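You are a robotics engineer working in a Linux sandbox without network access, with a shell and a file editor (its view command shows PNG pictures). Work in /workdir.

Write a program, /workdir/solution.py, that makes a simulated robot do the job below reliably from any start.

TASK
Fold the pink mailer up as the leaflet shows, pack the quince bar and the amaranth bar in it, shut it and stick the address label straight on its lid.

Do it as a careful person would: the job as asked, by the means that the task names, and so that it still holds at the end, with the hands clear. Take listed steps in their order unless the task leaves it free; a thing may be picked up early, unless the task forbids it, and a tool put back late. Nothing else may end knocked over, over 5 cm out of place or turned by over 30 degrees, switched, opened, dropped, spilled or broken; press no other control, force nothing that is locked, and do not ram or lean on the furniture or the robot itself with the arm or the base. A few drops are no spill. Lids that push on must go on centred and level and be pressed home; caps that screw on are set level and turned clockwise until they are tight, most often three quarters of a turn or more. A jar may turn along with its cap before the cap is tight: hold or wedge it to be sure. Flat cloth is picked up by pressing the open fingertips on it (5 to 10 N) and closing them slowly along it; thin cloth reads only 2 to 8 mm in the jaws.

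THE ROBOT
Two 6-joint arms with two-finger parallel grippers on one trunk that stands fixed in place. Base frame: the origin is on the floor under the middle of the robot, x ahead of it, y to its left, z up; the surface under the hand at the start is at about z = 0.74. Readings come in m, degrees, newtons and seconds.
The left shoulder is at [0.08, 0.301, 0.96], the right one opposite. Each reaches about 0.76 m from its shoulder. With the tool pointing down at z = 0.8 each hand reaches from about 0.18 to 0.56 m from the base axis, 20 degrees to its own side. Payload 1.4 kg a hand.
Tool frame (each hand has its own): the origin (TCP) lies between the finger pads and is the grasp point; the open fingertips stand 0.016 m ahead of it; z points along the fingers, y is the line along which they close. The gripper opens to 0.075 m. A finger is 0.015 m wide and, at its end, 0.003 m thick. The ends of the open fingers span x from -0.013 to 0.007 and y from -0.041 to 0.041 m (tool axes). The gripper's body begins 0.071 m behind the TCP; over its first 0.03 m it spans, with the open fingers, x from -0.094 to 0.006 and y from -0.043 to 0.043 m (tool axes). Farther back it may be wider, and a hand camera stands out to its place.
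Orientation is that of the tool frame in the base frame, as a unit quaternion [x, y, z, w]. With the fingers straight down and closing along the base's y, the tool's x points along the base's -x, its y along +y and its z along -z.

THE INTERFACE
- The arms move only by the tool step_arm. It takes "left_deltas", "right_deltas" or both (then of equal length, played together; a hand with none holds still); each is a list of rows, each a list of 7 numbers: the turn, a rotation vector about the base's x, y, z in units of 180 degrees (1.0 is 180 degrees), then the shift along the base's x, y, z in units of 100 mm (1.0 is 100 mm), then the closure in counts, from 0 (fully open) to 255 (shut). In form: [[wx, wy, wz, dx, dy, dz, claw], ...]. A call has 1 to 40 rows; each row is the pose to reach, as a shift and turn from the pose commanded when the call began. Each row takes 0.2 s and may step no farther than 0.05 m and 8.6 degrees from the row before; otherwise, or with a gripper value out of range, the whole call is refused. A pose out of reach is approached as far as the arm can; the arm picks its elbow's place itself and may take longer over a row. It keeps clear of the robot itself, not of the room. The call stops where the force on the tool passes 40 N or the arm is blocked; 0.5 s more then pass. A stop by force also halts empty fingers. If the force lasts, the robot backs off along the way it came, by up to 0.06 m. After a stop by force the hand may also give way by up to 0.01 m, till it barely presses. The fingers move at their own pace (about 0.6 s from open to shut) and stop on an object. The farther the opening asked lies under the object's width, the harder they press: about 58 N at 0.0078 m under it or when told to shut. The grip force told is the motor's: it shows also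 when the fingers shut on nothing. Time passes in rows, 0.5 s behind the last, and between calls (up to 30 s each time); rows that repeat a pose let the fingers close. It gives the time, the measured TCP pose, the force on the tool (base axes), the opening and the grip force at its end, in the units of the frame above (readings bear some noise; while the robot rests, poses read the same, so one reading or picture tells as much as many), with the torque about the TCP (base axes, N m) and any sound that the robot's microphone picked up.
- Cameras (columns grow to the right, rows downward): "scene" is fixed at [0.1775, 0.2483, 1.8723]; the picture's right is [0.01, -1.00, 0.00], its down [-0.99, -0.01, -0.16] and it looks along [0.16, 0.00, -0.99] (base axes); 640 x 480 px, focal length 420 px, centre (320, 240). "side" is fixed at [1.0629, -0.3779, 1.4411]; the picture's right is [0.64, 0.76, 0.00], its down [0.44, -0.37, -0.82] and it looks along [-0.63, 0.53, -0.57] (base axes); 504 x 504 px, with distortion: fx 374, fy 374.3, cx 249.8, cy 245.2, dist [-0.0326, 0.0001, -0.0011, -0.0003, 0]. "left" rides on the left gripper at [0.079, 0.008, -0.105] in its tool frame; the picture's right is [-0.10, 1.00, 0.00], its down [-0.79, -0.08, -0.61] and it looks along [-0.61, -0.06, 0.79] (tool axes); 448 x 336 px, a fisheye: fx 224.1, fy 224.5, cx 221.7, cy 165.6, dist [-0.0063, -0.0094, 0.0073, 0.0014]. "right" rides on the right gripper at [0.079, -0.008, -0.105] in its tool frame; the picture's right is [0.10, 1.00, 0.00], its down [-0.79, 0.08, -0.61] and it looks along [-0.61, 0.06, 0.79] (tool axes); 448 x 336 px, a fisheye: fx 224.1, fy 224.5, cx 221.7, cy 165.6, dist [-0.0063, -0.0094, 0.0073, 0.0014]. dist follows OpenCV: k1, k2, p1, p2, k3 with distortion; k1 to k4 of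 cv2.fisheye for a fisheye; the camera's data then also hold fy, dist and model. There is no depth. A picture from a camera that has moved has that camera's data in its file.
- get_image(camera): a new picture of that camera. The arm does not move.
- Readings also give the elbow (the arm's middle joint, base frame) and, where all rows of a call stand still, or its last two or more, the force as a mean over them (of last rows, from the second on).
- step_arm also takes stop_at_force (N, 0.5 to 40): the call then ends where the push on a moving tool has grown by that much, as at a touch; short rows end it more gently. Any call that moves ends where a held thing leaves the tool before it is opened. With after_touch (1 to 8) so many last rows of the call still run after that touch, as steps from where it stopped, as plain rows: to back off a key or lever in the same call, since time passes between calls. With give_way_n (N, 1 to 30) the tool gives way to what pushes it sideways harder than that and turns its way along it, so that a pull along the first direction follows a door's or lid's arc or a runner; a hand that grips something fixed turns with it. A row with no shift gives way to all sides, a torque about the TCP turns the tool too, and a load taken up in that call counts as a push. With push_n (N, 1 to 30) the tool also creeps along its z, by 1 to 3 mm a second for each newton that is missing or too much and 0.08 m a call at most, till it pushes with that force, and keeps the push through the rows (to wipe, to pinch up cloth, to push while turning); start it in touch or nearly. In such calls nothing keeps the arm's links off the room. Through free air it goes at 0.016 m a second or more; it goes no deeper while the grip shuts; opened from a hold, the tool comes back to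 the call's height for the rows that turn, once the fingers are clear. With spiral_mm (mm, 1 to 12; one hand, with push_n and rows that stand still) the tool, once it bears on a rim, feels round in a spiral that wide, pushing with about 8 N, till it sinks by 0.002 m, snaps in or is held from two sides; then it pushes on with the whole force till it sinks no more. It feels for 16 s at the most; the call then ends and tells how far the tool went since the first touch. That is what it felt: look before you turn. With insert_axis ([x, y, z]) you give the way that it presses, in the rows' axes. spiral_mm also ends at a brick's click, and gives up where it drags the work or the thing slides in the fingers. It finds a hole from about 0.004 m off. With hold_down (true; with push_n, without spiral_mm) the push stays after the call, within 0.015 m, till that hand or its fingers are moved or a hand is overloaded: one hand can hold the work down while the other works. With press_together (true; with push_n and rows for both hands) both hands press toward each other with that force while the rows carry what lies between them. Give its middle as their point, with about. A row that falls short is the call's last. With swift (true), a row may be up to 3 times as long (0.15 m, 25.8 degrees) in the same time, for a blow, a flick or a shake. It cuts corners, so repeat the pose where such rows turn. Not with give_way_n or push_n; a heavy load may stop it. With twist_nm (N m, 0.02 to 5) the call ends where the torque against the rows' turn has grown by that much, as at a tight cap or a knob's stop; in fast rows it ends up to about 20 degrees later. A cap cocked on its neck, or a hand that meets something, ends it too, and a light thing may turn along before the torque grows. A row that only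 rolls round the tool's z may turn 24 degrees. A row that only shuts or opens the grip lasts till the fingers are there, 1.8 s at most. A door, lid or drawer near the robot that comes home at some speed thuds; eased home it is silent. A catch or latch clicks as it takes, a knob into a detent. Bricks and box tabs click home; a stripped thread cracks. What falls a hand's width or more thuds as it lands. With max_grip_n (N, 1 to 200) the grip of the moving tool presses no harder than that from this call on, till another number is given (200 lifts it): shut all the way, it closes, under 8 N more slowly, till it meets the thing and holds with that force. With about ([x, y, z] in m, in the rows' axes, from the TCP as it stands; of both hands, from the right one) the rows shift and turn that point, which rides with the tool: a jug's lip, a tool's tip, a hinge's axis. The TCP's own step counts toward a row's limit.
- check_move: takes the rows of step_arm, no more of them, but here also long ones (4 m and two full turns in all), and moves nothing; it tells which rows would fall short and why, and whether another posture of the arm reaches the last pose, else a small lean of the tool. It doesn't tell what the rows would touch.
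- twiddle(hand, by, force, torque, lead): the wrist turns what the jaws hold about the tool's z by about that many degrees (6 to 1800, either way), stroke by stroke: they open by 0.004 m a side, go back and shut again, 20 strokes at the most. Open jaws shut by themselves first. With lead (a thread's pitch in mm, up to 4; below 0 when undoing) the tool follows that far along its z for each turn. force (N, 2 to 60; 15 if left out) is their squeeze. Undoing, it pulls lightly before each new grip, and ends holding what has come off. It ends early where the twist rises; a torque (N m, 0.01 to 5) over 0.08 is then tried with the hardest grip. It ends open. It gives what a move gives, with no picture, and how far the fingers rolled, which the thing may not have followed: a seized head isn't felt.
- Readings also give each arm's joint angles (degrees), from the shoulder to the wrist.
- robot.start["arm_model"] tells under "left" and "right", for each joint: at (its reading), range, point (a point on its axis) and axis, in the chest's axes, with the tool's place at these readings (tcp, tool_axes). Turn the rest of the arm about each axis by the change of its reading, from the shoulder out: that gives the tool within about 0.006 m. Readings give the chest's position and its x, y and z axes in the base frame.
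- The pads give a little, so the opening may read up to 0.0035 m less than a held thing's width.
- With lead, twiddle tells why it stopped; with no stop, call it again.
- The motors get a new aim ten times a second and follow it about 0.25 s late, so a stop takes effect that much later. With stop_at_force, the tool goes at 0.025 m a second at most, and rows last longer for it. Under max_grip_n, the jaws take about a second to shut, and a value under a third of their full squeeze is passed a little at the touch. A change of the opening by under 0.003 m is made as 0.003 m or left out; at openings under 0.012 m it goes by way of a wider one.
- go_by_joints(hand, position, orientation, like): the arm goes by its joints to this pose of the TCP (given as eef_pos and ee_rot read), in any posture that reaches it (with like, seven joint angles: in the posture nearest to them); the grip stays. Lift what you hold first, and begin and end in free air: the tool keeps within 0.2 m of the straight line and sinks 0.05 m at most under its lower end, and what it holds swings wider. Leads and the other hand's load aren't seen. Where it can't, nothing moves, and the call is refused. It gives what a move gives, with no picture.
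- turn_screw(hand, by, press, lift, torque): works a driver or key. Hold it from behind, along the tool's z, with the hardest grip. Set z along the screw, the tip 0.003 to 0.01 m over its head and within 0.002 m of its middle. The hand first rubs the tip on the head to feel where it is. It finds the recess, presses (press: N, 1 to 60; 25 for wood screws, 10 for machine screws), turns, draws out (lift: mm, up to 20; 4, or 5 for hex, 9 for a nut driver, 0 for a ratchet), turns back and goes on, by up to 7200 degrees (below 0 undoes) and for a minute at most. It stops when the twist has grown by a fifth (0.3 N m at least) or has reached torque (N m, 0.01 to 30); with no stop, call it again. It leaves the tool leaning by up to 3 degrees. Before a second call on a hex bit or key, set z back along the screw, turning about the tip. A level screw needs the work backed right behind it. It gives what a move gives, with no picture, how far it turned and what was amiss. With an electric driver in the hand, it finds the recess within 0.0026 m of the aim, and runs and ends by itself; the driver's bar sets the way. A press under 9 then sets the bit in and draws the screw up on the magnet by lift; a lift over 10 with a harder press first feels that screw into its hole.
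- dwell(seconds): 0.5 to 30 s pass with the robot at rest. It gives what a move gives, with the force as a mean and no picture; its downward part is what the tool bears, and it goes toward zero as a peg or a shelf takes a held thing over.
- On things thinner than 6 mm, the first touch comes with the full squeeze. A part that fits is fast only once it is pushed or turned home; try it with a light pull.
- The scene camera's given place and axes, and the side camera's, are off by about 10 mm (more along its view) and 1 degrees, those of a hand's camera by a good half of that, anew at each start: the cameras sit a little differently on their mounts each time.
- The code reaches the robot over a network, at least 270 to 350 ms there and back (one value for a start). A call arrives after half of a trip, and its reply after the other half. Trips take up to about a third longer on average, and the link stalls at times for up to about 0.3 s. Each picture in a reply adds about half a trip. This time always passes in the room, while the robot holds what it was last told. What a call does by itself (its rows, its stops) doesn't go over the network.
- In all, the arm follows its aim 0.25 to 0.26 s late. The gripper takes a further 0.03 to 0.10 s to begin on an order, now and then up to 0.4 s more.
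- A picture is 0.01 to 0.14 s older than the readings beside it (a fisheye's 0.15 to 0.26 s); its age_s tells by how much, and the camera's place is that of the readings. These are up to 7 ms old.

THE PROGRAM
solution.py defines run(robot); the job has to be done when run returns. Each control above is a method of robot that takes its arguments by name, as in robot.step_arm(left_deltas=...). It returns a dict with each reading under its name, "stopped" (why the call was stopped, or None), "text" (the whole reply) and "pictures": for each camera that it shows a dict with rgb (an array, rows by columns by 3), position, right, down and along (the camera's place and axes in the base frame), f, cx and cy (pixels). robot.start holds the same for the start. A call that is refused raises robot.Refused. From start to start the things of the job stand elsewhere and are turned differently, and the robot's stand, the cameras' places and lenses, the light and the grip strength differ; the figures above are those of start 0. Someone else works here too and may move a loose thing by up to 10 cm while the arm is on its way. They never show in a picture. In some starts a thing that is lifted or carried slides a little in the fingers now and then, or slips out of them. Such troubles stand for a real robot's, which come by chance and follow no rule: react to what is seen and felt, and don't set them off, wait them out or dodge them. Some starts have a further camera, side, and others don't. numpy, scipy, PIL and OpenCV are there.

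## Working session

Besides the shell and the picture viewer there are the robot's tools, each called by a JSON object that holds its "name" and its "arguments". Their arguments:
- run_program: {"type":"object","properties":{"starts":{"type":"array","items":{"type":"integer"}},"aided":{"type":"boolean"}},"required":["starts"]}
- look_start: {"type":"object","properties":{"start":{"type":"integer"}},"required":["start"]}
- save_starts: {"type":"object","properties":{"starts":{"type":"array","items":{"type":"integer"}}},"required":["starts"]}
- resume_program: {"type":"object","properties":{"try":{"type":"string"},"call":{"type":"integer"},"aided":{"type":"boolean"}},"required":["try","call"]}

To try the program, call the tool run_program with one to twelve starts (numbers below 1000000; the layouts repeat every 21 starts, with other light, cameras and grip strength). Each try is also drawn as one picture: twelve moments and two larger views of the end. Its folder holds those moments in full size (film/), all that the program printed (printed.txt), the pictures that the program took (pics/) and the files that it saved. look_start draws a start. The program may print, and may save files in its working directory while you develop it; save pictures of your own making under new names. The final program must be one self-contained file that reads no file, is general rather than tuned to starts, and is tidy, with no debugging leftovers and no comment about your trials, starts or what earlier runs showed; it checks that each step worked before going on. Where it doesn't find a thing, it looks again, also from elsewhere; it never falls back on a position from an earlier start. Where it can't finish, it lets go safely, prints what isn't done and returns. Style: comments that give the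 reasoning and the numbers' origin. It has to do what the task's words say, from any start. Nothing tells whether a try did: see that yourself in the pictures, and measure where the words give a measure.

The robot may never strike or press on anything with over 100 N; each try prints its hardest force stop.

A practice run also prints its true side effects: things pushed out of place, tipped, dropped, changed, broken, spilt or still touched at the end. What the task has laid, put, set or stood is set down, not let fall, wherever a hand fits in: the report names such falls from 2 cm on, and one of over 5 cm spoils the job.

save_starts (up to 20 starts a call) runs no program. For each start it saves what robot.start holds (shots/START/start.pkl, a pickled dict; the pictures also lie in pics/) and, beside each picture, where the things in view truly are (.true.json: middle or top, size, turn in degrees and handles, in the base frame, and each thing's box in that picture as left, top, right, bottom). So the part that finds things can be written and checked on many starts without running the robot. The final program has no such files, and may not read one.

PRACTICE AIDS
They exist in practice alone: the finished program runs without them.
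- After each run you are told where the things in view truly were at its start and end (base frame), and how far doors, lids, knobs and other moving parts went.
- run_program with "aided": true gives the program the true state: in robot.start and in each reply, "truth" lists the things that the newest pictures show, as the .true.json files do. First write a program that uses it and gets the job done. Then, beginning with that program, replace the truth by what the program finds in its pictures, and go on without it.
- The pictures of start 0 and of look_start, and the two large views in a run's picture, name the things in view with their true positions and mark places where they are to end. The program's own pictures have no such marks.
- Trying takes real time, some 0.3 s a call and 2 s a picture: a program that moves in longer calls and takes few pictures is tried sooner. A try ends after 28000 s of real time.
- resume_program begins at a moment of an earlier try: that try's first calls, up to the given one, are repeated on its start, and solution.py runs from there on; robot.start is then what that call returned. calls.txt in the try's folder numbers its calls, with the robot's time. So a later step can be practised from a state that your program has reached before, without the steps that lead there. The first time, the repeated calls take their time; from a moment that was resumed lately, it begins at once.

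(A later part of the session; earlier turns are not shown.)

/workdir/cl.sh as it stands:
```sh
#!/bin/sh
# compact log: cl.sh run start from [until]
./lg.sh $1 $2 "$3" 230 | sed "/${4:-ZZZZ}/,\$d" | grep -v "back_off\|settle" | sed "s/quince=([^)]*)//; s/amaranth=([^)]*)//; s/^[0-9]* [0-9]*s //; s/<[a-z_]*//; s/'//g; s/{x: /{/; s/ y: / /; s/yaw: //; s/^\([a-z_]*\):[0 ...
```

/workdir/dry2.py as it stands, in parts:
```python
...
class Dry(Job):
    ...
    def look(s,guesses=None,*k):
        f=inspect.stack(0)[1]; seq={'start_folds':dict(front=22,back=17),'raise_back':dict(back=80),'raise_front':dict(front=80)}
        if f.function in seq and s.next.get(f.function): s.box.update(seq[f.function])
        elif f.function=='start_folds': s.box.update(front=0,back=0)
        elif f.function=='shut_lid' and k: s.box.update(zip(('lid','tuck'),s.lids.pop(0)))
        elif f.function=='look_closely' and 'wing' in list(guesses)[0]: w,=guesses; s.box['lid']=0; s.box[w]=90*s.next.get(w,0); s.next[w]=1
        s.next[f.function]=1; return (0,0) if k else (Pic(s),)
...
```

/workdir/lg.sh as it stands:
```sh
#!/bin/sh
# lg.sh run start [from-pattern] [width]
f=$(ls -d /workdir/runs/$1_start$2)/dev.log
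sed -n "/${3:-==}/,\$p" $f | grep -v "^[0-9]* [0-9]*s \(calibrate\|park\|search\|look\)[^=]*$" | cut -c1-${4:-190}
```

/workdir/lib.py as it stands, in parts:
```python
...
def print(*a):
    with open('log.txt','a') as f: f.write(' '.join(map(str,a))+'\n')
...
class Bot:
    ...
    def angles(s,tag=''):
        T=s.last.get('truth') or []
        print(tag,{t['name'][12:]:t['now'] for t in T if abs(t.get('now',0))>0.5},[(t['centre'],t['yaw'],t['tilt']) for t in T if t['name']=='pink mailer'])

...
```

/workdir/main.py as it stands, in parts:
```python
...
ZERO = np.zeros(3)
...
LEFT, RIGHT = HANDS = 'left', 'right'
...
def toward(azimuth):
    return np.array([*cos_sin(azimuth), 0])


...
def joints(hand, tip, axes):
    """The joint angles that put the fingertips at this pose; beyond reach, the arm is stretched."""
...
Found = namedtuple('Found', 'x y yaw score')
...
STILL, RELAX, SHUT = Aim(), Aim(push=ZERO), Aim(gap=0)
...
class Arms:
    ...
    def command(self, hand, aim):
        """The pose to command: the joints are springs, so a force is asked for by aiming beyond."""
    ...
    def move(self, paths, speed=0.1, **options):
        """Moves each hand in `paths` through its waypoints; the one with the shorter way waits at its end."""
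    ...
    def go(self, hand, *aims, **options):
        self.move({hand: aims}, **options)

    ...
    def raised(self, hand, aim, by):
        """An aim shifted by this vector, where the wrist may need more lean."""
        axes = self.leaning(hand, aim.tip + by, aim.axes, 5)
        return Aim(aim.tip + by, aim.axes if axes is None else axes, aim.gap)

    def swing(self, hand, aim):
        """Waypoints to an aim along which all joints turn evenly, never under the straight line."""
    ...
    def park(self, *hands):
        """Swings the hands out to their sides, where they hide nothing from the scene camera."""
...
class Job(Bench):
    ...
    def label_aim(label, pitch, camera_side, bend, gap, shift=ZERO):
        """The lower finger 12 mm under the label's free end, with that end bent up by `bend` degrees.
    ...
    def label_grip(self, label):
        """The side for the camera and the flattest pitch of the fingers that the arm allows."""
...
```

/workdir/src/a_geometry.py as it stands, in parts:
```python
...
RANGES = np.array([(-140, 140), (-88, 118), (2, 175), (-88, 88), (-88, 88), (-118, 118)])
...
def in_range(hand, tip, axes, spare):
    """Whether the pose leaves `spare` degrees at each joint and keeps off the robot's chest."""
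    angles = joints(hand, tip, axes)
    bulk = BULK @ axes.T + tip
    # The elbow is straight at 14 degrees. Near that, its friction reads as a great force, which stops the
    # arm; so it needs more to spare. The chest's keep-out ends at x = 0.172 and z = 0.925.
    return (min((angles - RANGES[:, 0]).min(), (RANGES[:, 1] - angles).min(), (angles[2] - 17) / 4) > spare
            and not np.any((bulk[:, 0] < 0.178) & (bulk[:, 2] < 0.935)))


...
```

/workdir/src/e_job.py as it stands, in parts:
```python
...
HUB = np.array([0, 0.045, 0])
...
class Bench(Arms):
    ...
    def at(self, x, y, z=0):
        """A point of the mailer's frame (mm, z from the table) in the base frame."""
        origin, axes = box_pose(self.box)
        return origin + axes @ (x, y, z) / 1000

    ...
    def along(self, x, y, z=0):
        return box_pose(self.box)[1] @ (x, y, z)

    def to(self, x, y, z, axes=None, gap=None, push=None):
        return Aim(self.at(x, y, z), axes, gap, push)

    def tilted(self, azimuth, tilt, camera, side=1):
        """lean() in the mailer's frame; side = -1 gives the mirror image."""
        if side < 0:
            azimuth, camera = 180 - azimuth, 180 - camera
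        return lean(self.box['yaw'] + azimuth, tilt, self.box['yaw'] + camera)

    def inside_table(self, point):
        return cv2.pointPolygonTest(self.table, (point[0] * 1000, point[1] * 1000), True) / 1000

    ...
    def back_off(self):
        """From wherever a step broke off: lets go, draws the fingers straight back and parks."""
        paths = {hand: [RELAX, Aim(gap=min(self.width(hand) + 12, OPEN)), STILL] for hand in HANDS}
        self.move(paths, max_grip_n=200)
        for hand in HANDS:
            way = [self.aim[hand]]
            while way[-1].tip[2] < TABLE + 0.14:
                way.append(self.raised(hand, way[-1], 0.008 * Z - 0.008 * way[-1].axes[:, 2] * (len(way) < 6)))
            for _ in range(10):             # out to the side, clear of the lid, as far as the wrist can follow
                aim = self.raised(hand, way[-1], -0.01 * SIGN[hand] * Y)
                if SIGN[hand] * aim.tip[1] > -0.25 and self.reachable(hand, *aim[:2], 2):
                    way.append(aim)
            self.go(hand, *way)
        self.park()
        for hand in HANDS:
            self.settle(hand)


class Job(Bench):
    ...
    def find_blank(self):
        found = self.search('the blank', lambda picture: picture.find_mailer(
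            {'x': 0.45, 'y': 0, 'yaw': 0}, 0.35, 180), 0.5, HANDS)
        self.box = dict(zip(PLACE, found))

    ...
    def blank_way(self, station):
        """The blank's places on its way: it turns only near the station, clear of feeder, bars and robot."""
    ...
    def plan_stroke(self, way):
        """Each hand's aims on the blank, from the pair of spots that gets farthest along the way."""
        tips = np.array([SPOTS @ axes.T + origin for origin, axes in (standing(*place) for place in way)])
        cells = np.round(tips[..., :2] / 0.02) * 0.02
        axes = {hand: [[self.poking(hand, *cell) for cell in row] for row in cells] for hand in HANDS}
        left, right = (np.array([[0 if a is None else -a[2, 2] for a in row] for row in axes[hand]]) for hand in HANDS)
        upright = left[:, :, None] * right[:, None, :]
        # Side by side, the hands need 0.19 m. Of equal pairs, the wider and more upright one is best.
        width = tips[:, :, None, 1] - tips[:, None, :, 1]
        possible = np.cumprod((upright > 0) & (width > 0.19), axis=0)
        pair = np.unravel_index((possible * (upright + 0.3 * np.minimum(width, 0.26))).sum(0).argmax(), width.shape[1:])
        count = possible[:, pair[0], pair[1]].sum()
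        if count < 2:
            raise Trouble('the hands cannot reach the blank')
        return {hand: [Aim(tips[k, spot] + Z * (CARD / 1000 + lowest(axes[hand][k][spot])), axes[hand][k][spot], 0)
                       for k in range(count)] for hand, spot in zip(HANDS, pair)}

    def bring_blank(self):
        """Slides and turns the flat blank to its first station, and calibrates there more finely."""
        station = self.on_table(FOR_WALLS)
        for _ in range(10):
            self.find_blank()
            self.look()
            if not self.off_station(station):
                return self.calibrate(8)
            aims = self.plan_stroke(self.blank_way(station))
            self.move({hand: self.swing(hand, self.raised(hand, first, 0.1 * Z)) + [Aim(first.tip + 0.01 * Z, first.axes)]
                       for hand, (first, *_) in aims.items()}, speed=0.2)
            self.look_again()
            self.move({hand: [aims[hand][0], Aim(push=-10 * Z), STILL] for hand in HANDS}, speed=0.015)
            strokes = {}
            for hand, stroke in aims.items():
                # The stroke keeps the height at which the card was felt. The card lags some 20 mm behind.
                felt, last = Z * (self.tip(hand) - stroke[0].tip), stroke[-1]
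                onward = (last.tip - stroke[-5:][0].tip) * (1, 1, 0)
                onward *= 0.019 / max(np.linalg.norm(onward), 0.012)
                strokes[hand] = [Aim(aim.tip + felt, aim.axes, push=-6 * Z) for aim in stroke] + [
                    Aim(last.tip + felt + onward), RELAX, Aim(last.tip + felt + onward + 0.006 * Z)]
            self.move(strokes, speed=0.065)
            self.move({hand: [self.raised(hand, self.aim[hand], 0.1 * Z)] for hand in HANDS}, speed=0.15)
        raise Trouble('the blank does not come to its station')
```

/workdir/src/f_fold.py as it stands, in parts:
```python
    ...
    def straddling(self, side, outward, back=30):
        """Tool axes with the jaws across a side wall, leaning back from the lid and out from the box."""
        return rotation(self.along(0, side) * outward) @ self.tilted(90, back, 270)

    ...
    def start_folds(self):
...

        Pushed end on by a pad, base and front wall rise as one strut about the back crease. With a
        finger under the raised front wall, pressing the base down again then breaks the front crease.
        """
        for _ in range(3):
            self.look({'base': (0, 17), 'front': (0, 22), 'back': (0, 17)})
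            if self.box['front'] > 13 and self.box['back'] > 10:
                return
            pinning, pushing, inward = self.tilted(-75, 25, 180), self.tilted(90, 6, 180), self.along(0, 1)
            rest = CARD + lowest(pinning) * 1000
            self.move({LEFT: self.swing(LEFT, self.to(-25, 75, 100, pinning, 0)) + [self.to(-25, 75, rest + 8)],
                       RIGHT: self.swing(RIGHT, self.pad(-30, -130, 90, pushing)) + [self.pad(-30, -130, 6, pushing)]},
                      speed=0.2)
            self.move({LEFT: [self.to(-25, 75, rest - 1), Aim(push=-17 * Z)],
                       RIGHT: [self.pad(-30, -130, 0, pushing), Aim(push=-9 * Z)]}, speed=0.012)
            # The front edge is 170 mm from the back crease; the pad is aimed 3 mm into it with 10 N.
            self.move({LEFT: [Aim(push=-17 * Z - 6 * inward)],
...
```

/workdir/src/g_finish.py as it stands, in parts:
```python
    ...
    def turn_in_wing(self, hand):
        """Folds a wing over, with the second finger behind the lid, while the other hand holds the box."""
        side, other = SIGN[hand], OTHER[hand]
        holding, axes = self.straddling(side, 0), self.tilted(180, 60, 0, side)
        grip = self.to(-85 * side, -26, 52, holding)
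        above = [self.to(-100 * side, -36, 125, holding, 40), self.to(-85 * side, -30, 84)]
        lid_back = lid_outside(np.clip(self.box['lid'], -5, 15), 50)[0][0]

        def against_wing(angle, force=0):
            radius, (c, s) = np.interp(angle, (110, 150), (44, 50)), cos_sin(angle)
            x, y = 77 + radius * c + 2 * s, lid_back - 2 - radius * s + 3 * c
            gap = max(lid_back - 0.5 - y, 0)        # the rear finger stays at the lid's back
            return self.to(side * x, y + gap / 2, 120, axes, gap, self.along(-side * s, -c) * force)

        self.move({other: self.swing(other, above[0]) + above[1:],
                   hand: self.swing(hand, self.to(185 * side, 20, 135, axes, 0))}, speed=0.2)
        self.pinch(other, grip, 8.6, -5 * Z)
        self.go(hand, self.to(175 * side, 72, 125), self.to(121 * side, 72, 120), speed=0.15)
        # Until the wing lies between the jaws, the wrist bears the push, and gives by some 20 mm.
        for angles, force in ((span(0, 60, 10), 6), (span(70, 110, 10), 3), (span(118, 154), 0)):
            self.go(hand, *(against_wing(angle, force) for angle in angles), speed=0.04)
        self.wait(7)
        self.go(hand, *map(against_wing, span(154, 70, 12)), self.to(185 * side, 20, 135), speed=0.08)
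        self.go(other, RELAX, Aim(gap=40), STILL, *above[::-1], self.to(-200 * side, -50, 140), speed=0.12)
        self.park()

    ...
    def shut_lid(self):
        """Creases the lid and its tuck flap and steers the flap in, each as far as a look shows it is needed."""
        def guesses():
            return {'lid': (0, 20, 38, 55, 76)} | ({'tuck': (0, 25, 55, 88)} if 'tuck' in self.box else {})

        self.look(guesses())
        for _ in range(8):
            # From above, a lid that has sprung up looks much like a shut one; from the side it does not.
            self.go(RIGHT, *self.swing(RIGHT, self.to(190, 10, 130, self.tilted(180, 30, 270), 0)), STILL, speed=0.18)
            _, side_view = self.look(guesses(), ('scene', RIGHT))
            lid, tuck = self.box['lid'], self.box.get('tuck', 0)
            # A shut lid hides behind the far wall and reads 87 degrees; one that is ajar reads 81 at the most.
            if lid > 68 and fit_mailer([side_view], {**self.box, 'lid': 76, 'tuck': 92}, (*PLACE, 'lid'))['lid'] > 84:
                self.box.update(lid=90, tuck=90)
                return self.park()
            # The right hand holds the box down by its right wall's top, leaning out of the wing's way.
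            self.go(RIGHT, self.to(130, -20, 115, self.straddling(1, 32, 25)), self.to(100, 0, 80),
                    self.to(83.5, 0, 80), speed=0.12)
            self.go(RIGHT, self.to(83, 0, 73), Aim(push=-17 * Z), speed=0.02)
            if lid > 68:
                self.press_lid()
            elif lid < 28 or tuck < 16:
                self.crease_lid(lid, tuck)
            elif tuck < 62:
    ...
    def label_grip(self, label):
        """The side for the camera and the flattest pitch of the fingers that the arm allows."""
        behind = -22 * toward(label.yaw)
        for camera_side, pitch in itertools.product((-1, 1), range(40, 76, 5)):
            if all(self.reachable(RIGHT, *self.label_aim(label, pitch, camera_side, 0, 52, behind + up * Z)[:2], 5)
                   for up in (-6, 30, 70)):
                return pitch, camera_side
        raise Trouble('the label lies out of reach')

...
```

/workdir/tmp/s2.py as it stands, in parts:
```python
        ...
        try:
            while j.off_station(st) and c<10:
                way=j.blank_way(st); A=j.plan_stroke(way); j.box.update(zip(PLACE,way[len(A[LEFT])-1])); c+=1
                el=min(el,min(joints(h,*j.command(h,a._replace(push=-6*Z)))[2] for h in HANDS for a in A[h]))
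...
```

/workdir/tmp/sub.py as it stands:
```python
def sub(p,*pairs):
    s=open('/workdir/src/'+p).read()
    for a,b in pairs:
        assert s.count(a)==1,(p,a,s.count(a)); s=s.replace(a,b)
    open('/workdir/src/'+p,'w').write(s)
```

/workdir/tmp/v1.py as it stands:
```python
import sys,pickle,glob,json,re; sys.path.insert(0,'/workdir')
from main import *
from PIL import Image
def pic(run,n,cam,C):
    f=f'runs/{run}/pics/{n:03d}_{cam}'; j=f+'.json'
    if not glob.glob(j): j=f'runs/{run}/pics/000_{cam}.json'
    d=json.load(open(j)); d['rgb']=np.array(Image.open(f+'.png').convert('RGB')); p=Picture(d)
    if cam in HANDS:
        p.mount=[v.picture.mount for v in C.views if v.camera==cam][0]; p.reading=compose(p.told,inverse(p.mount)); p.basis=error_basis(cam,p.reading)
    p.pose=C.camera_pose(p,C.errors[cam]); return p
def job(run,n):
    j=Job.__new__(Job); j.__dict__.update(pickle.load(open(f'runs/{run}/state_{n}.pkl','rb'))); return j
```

View /workdir/runs/101_start16/film.png

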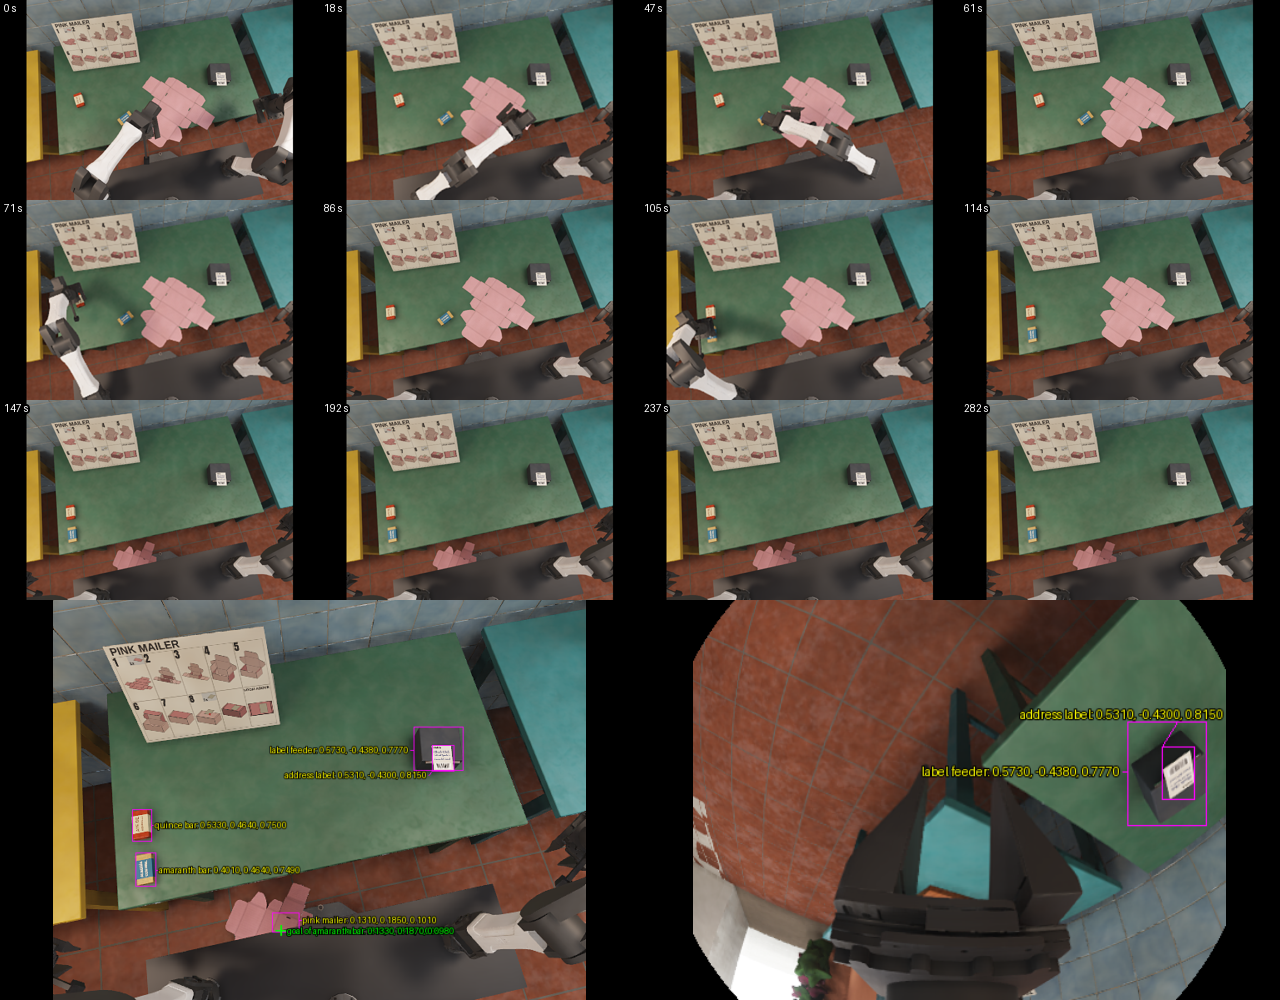

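```bash
cd /workdir && for d in runs/096_* runs/099_* runs/101_*; do echo -n "$(basename $d | cut -c10-):"; sed -n '/== start the/,/== raise the back/p' $d/dev.log | grep "w[56][0-9]f" | grep " L\[.*R\[" | grep -o "R\[[^]]*\]" | sed -n '2~4p;3~4p' | head -4| sed 's/R\[-[0-9]*,//; s/\]//' | tr '\n' ' '; echo -n "| "; done; echo; ./cl.sh 101 11 "== shut" | cut -c1-420 | head -5;  ./cl.sh 101 20 "== shut" | cut -c1-420 | sed -n 3,5p; ./cl.sh 101 19 "== shut" | cut -c1-420 | sed -n 3,4p; ./cl.sh 101 15 "== stick" | cut -c1-600 | head -3;  ./cl.sh 101 4 "== check" | cut -c1-300 | head -3
```

```text
0:-102,1 -85,3 | 12:-101,2 -84,4 | 3:-102,2 -83,4 -102,2 -82,4 | 5:-102,3 -85,5 | 10:-101,2 -84,4 -101,2 -84,4 | 11:| 14:-101,2 -84,5 | 7:-104,-1 -83,3 -102,-1 -83,2 | 8:-101,4 -84,6 | 9:-101,2 -87,4 | 11:-102,2 -83,4 -101,2 -83,4 | 13:-102,3 -83,5 -102,3 -83,6 | 15:-102,2 -83,4 | 16:| 18:-102,2 -83,5 -102,2 -81,5 | 19:-101,3 -84,5 | 20:-102,2 -83,5 | 4:-102,1 -84,3 | 
== shut the lid (call 374)|
 look {396, 66, -83, lid: 3} true (388, 60, -83) {lid: 1}|
shut_lid R[193,6,128]w0f2 | look {395, 65, -83, lid: 3} true (388, 60, -83) {lid: 1}|
shut_lid R[86,-3,76]w0f3 | R[87,-7,65]w0f23|crease_lid L[26,68,211]w0f8 | L[24,-95,51]w0f4 lid=7 back=91| L[20,-87,36]w0f3|| L[-153,-86,200]w0f3 tuck=35|shut_lid R[134,-2,110]w0f1 | R[193,7,127]w0f4| look {394, 67, -82, lid: 10, tuck: 34} true (388, 61, -82) {lid: 7, tuck: 35}|
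shut_lid R[88,-4,77]w0f3 | R[88,-7,66]w0f24|crease_lid L[25,19,219]w0f3 | L[25,-95,51]w0f4| L[20,-86,36]w0f1|| L[-153,-84,201]w0f4|shut_lid R[132,-2,111]w0f4 box=(389,63,-82)| R[193,7,127]w0f4| look {394, 68, -82, lid: 11, tuck: 37} true (389, 63, -82) {lid: 8, tuck: 35}|
shut_lid R[193,7,126]w0f4 | look {394, 63, -81, lid: 1} true (388, 62, -80) {lid: -1}|
shut_lid R[86,-4,77]w0f3 | R[87,-9,64]w0f23|crease_lid L[27,75,213]w0f9 | L[28,-92,53]w0f4 lid=7 tuck=34| L[21,-83,38]w0f2|| L[-151,-82,204]w0f3|shut_lid R[132,-3,111]w0f4 | R[192,7,127]w0f4| look {393, 62, -81, lid: 10, tuck: 35} true (388, 63, -80) {lid: 7, tuck: 34}|
shut_lid R[86,-3,77]w0f3 | R[87,-9,64]w0f23|crease_lid L[26,20,220]w0f1 | L[29,-93,54]w0f3| L[22,-83,39]w0f2|| L[-150,-82,203]w0f2|shut_lid R[134,-3,110]w0f3 box=(388,64,-80) | R[193,7,126]w0f2| look {393, 64, -80, lid: 11, tuck: 36} true (388, 64, -80) {lid: 8, tuck: 34}|
shut_lid R[191,9,129]w0f1 | look {396, 66, -81, lid: 1} true (396, 66, -82) {lid: -1}|
shut_lid R[84,-1,80]w0f3 | R[85,-5,67]w0f20|crease_lid L[29,81,215]w0f1 | L[30,-83,61]w0f8 lid=87 tuck=32| L[29,-73,51]w0f21 tuck=55| tuck=59| L[-150,-79,204]w0f4 lid=52 tuck=32|shut_lid R[130,-1,113]w0f2 | R[189,9,131]w0f2| look {394, 66, -81, lid: 55, tuck: 30} true (396, 66, -81) {lid: 52, tuck: 32}|
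== stick the label on (call 391)|
 look {397, 71, -81} true (403, 69, -81) {}|
 found the label [314.0, -313.0, 7.0, 96.0]|peel_label R[329,-177,127]w52f2 | right| R[370,-181,71]w52f3 STOP row 5 (right hand): 40 N| TROUBLE row 5 (right hand):  40 N [] 748| BACK OFF| look {397, 71, -81} true (403, 69, -81) {}|
== check that the lid has stayed shut (call 433)|
 look {431, 81, -62, lid: 62, tuck: 84} true (429, 80, -62) {lid: 92, tuck: 88}|
shut_lid R[203,-29,129]w0f2 REACH | TROUBLE a pose was out of reach [] 748| BACK OFF| look {431, 81, -62, lid: 63, tuck: 85} true (429, 80, -62) {lid: 92, tuck: 88}|
```

```bash
cd /workdir && for d in runs/096_* runs/099_* runs/101_*; do echo -n "$(basename $d | cut -c10-): "; sed -n '/== start the/,/== raise the back/p' $d/dev.log | grep "look {\|start_folds:[0-9]* R\[[^]]*,1[23][0-9]\]w[56]" | sed "s/'//g" | sed 's/.*front: \(-*[0-9]*\), back: \(-*[0-9]*\)} true.*front: \(-*[0-9]*\), back: \(-*[0-9]*\)}/[\1,\2~\3,\4]/; s/.*back=\([0-9]*\).*/b\1/; s/.*start_folds.*/miss/' | tail -n +2 | tr '\n' ' '; echo -n " W:"; sed -n '/== fold the right wing/,/== shut/p' $d/dev.log | grep -o "[RL]W=[0-9]*" | awk -F= '$2>80 && $2<100 || $2>140' | tr '\n' ' ' | sed 's/W=//g'; echo; done; python - <<'E'
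import sys; sys.path.insert(0,'/workdir/tmp')
from v2 import *
import dry2
j=job('101_start15',391)
print(sorted((round(c[0]*1000),round(c[1]*1000),round(a)) for c,a in dry2.LAB)[:7])
for lab in (Found(.314,-.313,7,1),):
    p,c=j.label_grip(lab); print(p,c,np.round(joints(RIGHT,*j.command(RIGHT,j.label_aim(lab,p,c,0,52,-22*toward(lab.yaw)-6*Z)._replace(push=ZERO)))))
E
```

```text
0: b45 [16,15~18,16]  W:
12: b42 [17,13~17,14]  W:R152 R90 R87 L154 L91 
3: b4 [-4,5~0,5] b45 [18,13~18,16]  W:R153 R91 R87 L152 L91 
5: b44 [20,11~17,15]  W:R154 R91 R86 L154 L91 
10: miss [-1,2~0,3] b46 [22,17~23,19]  W:R154 R91 R87 L154 L91 
11:  W:
14: b42 [17,12~16,14]  W:R155 R92 R88 L156 L92 
7: b4 [-2,6~0,6] b49 [25,19~24,20]  W:R154 R91 R87 L152 L90 
8: b44 [17,14~17,15]  W:R154 R91 R87 L153 L90 
9: b43 [24,16~24,18]  W:R153 R91 R87 L152 L90 
11: b5 [-5,5~0,6] b48 [24,17~22,20]  W:R153 R90 R86 L150 L89 
13: b4 [-1,5~0,5] b47 [22,18~22,19]  W:R152 R90 R86 L154 L91 
15: b44 [17,14~18,15]  W:R154 R91 R87 L155 L92 
16:  W:
18: miss [-1,0~0,0] miss [3,0~0,1] miss [0,1~0,1] b46 [20,14~19,16]  W:R152 R90 R87 L153 L91 
19: b44 [18,14~17,15]  W:R154 R91 R87 L155 L92 
20: b42 [17,13~17,14]  W:R152 R90 R86 L152 L90 
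4: b42 [16,14~17,14]  W:R149 R89 L150 L89 
[(314, -318, -15), (321, -318, 6), (323, -260, 0), (373, -310, 0), (377, -407, 0), (381, -340, -6), (388, -357, 11)]
70 -1 [  8. -21. 163.  14.  -1. -89.]
```

```bash
cd /workdir/tmp && python - <<'E'
from sub import sub
sub('a_geometry.py',("""    # The elbow is straight at 14 degrees. Near that, its friction reads as a great force, which stops the
    # arm; so it needs more to spare. The chest's keep-out ends at x = 0.172 and z = 0.925.
    return (min((angles - RANGES[:, 0]).min(), (RANGES[:, 1] - angles).min(), (angles[2] - 17) / 4) > spare
""","""    # With the elbow nearly straight (14 degrees) or folded, the joints' friction reads as a great force,
    # which stops the arm; so it needs more to spare. The chest's keep-out ends at x = 0.172 and z = 0.925.
    elbow = min((angles[2] - 17) / 4, (175 - angles[2]) / 2.5)
    return (min((angles - RANGES[:, 0]).min(), (RANGES[:, 1] - angles).min(), elbow) > spare
"""))
sub('e_job.py',
("""        possible = np.cumprod((upright > 0) & (width > 0.19), axis=0)
""","""        # One finger may slip on the card, so neither may go so far that it alone drags the blank off the table.
        room = self.inside_table(self.at(*HUB * 1000)) - 0.035
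        safe = tips[0, :, 0] - tips[..., 0] < max(room, 0.02)
        possible = np.cumprod((upright > 0) & (width > 0.19) & safe[:, :, None] & safe[:, None, :], axis=0)
"""),
("""        for _ in range(10):
            self.find_blank()""","""        for _ in range(25):
            self.find_blank()"""),
("self.plan_stroke(self.blank_way(station))","self.plan_stroke(self.blank_way(station)[:15])"),
("push=-6 * Z) for aim in stroke]","push=-8 * Z) for aim in stroke]"),
("            self.move(strokes, speed=0.065)\n","            with suppress(Trouble):         # the next look shows how far a stroke has got\n                self.move(strokes, speed=0.065)\n"),
)
sub('f_fold.py',("self.tilted(90, 6, 180), self.along(0, 1)","self.tilted(90, 10, 180), self.along(0, 1)"))
sub('g_finish.py',
("""        holding, axes = self.straddling(side, 0), self.tilted(180, 60, 0, side)
        grip = self.to(-85 * side, -26, 52, holding)
        above = [self.to(-100 * side, -36, 125, holding, 40), self.to(-85 * side, -30, 84)]
""","""        # The fingers widen at 43 degrees: leaning back by that much, they do not bend a folded wing out again.
        holding, axes = self.straddling(side, 0, 43), self.tilted(180, 60, 0, side)
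        grip = self.to(-85 * side, -22, 55, holding)
        above = [self.to(-100 * side, -36, 125, holding, 40), self.to(-85 * side, -26, 84)]
"""),
("""        self.look(guesses())
        for _ in range(8):
""","""        self.look(guesses())
        pushed = False
        for _ in range(8):
"""),
("""            self.go(RIGHT, *self.swing(RIGHT, self.to(190, 10, 130, self.tilted(180, 30, 270), 0)), STILL, speed=0.18)
""","""            view = self.raised(RIGHT, self.to(190, 10, 130, self.tilted(180, 30, 270), 0), ZERO)
            self.go(RIGHT, *self.swing(RIGHT, view), STILL, speed=0.18)
"""),
("""            # The right hand holds the box down by its right""","""            if pushed and lid < 28:         # the lid has not yielded: a wing catches on the top of its wall
                self.park()
                for hand in HANDS:
                    self.turn_in_wing(hand)
                pushed = False
                continue
            pushed = True
            # The right hand holds the box down by its right"""),
("range(40, 76, 5)","range(40, 81, 5)"),
)
E
cd ..; ./mk.sh; python dry2.py 2>&1 | cut -c1-170 | grep -v "raise_\|turn_in_ears\|square\|_lid\|_tuck\|tuck_in\|pin:"; sed -i 's/while j.off_station(st) and c<10/while j.off_station(st) and c<25/; s/way=j.blank_way(st);/way=j.blank_way(st)[:15];/; s/,(.099_start14.,None)//; s/,(.099_start7.,None)/,/' tmp/s2.py; python tmp/s2.py; python - <<'E'
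import sys; sys.path.insert(0,'/workdir/tmp')
from v2 import *
import dry2
j=job('101_start15',391)
print([j.label_grip(Found(c[0]-.007,c[1],a,1)) for c,a in dry2.LAB])
E
grep "== fold the left wing\|== shut" runs/101_start{11,20}/dev.log; grep "== start" runs/101_start{18,13}/dev.log runs/099_start10/dev.log
```

```text
  carry:1255 {'r wingL': (0, 10)} 11
  fold_ears:1416 {'r front': (-1, 0)} 16
out
  carry:1255 {'r tuck': (-1, 12)} 17
back
  carry:1255 {'r tuck': (-1, 6), 'r lid': (-1, 16)} 17
  pack:1552 {'l lid': (3, 2)} 9
  pack:1552 {'l lid': (3, 2)} 8
  turn_in_wing:1583 {'r feeder': (12, (4, 0))} 9
  turn_in_wing:1583 {'r tuck': (-1, 4)} 6
  turn_in_wing:1585 {'r tuck': (-1, 0)} 15
  turn_in_wing:1586 {'l slab': (139, 14)} 15
  park:784 turn_in_wing {'l slab': (164, 0)} 25
  turn_in_wing:1583 {'l tuck': (-1, 4)} 6
  turn_in_wing:1585 {'l tuck': (-1, 0)} 15
time 1095.3999999999996
099_start11 2/55 3/52 3/57 4/58 4/54 3/51 4/53 4/56 2/60 2/59 2/71 5/52 4/54 5/53 4/55 2/76 3/58 6/53 3/56 2/55 3/56
   []
[(50, -1), (40, 1), (40, -1), (55, -1), (40, 1), (55, -1), (40, 1), (60, -1), (60, -1), (60, -1), (70, -1), (40, -1), (65, -1), (50, -1), (60, -1), (75, -1), (40, -1), (75, -1), (45, -1), (40, -1), (40, -1)]
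runs/101_start11/dev.log:== fold the left wing (call 356)
runs/101_start11/dev.log:== shut the lid (call 374)
runs/101_start20/dev.log:== fold the left wing (call 332)
runs/101_start20/dev.log:== shut the lid (call 350)
runs/101_start18/dev.log:== start the folds (call 122)
runs/101_start13/dev.log:== start the folds (call 141)
runs/099_start10/dev.log:== start the folds (call 107)
```

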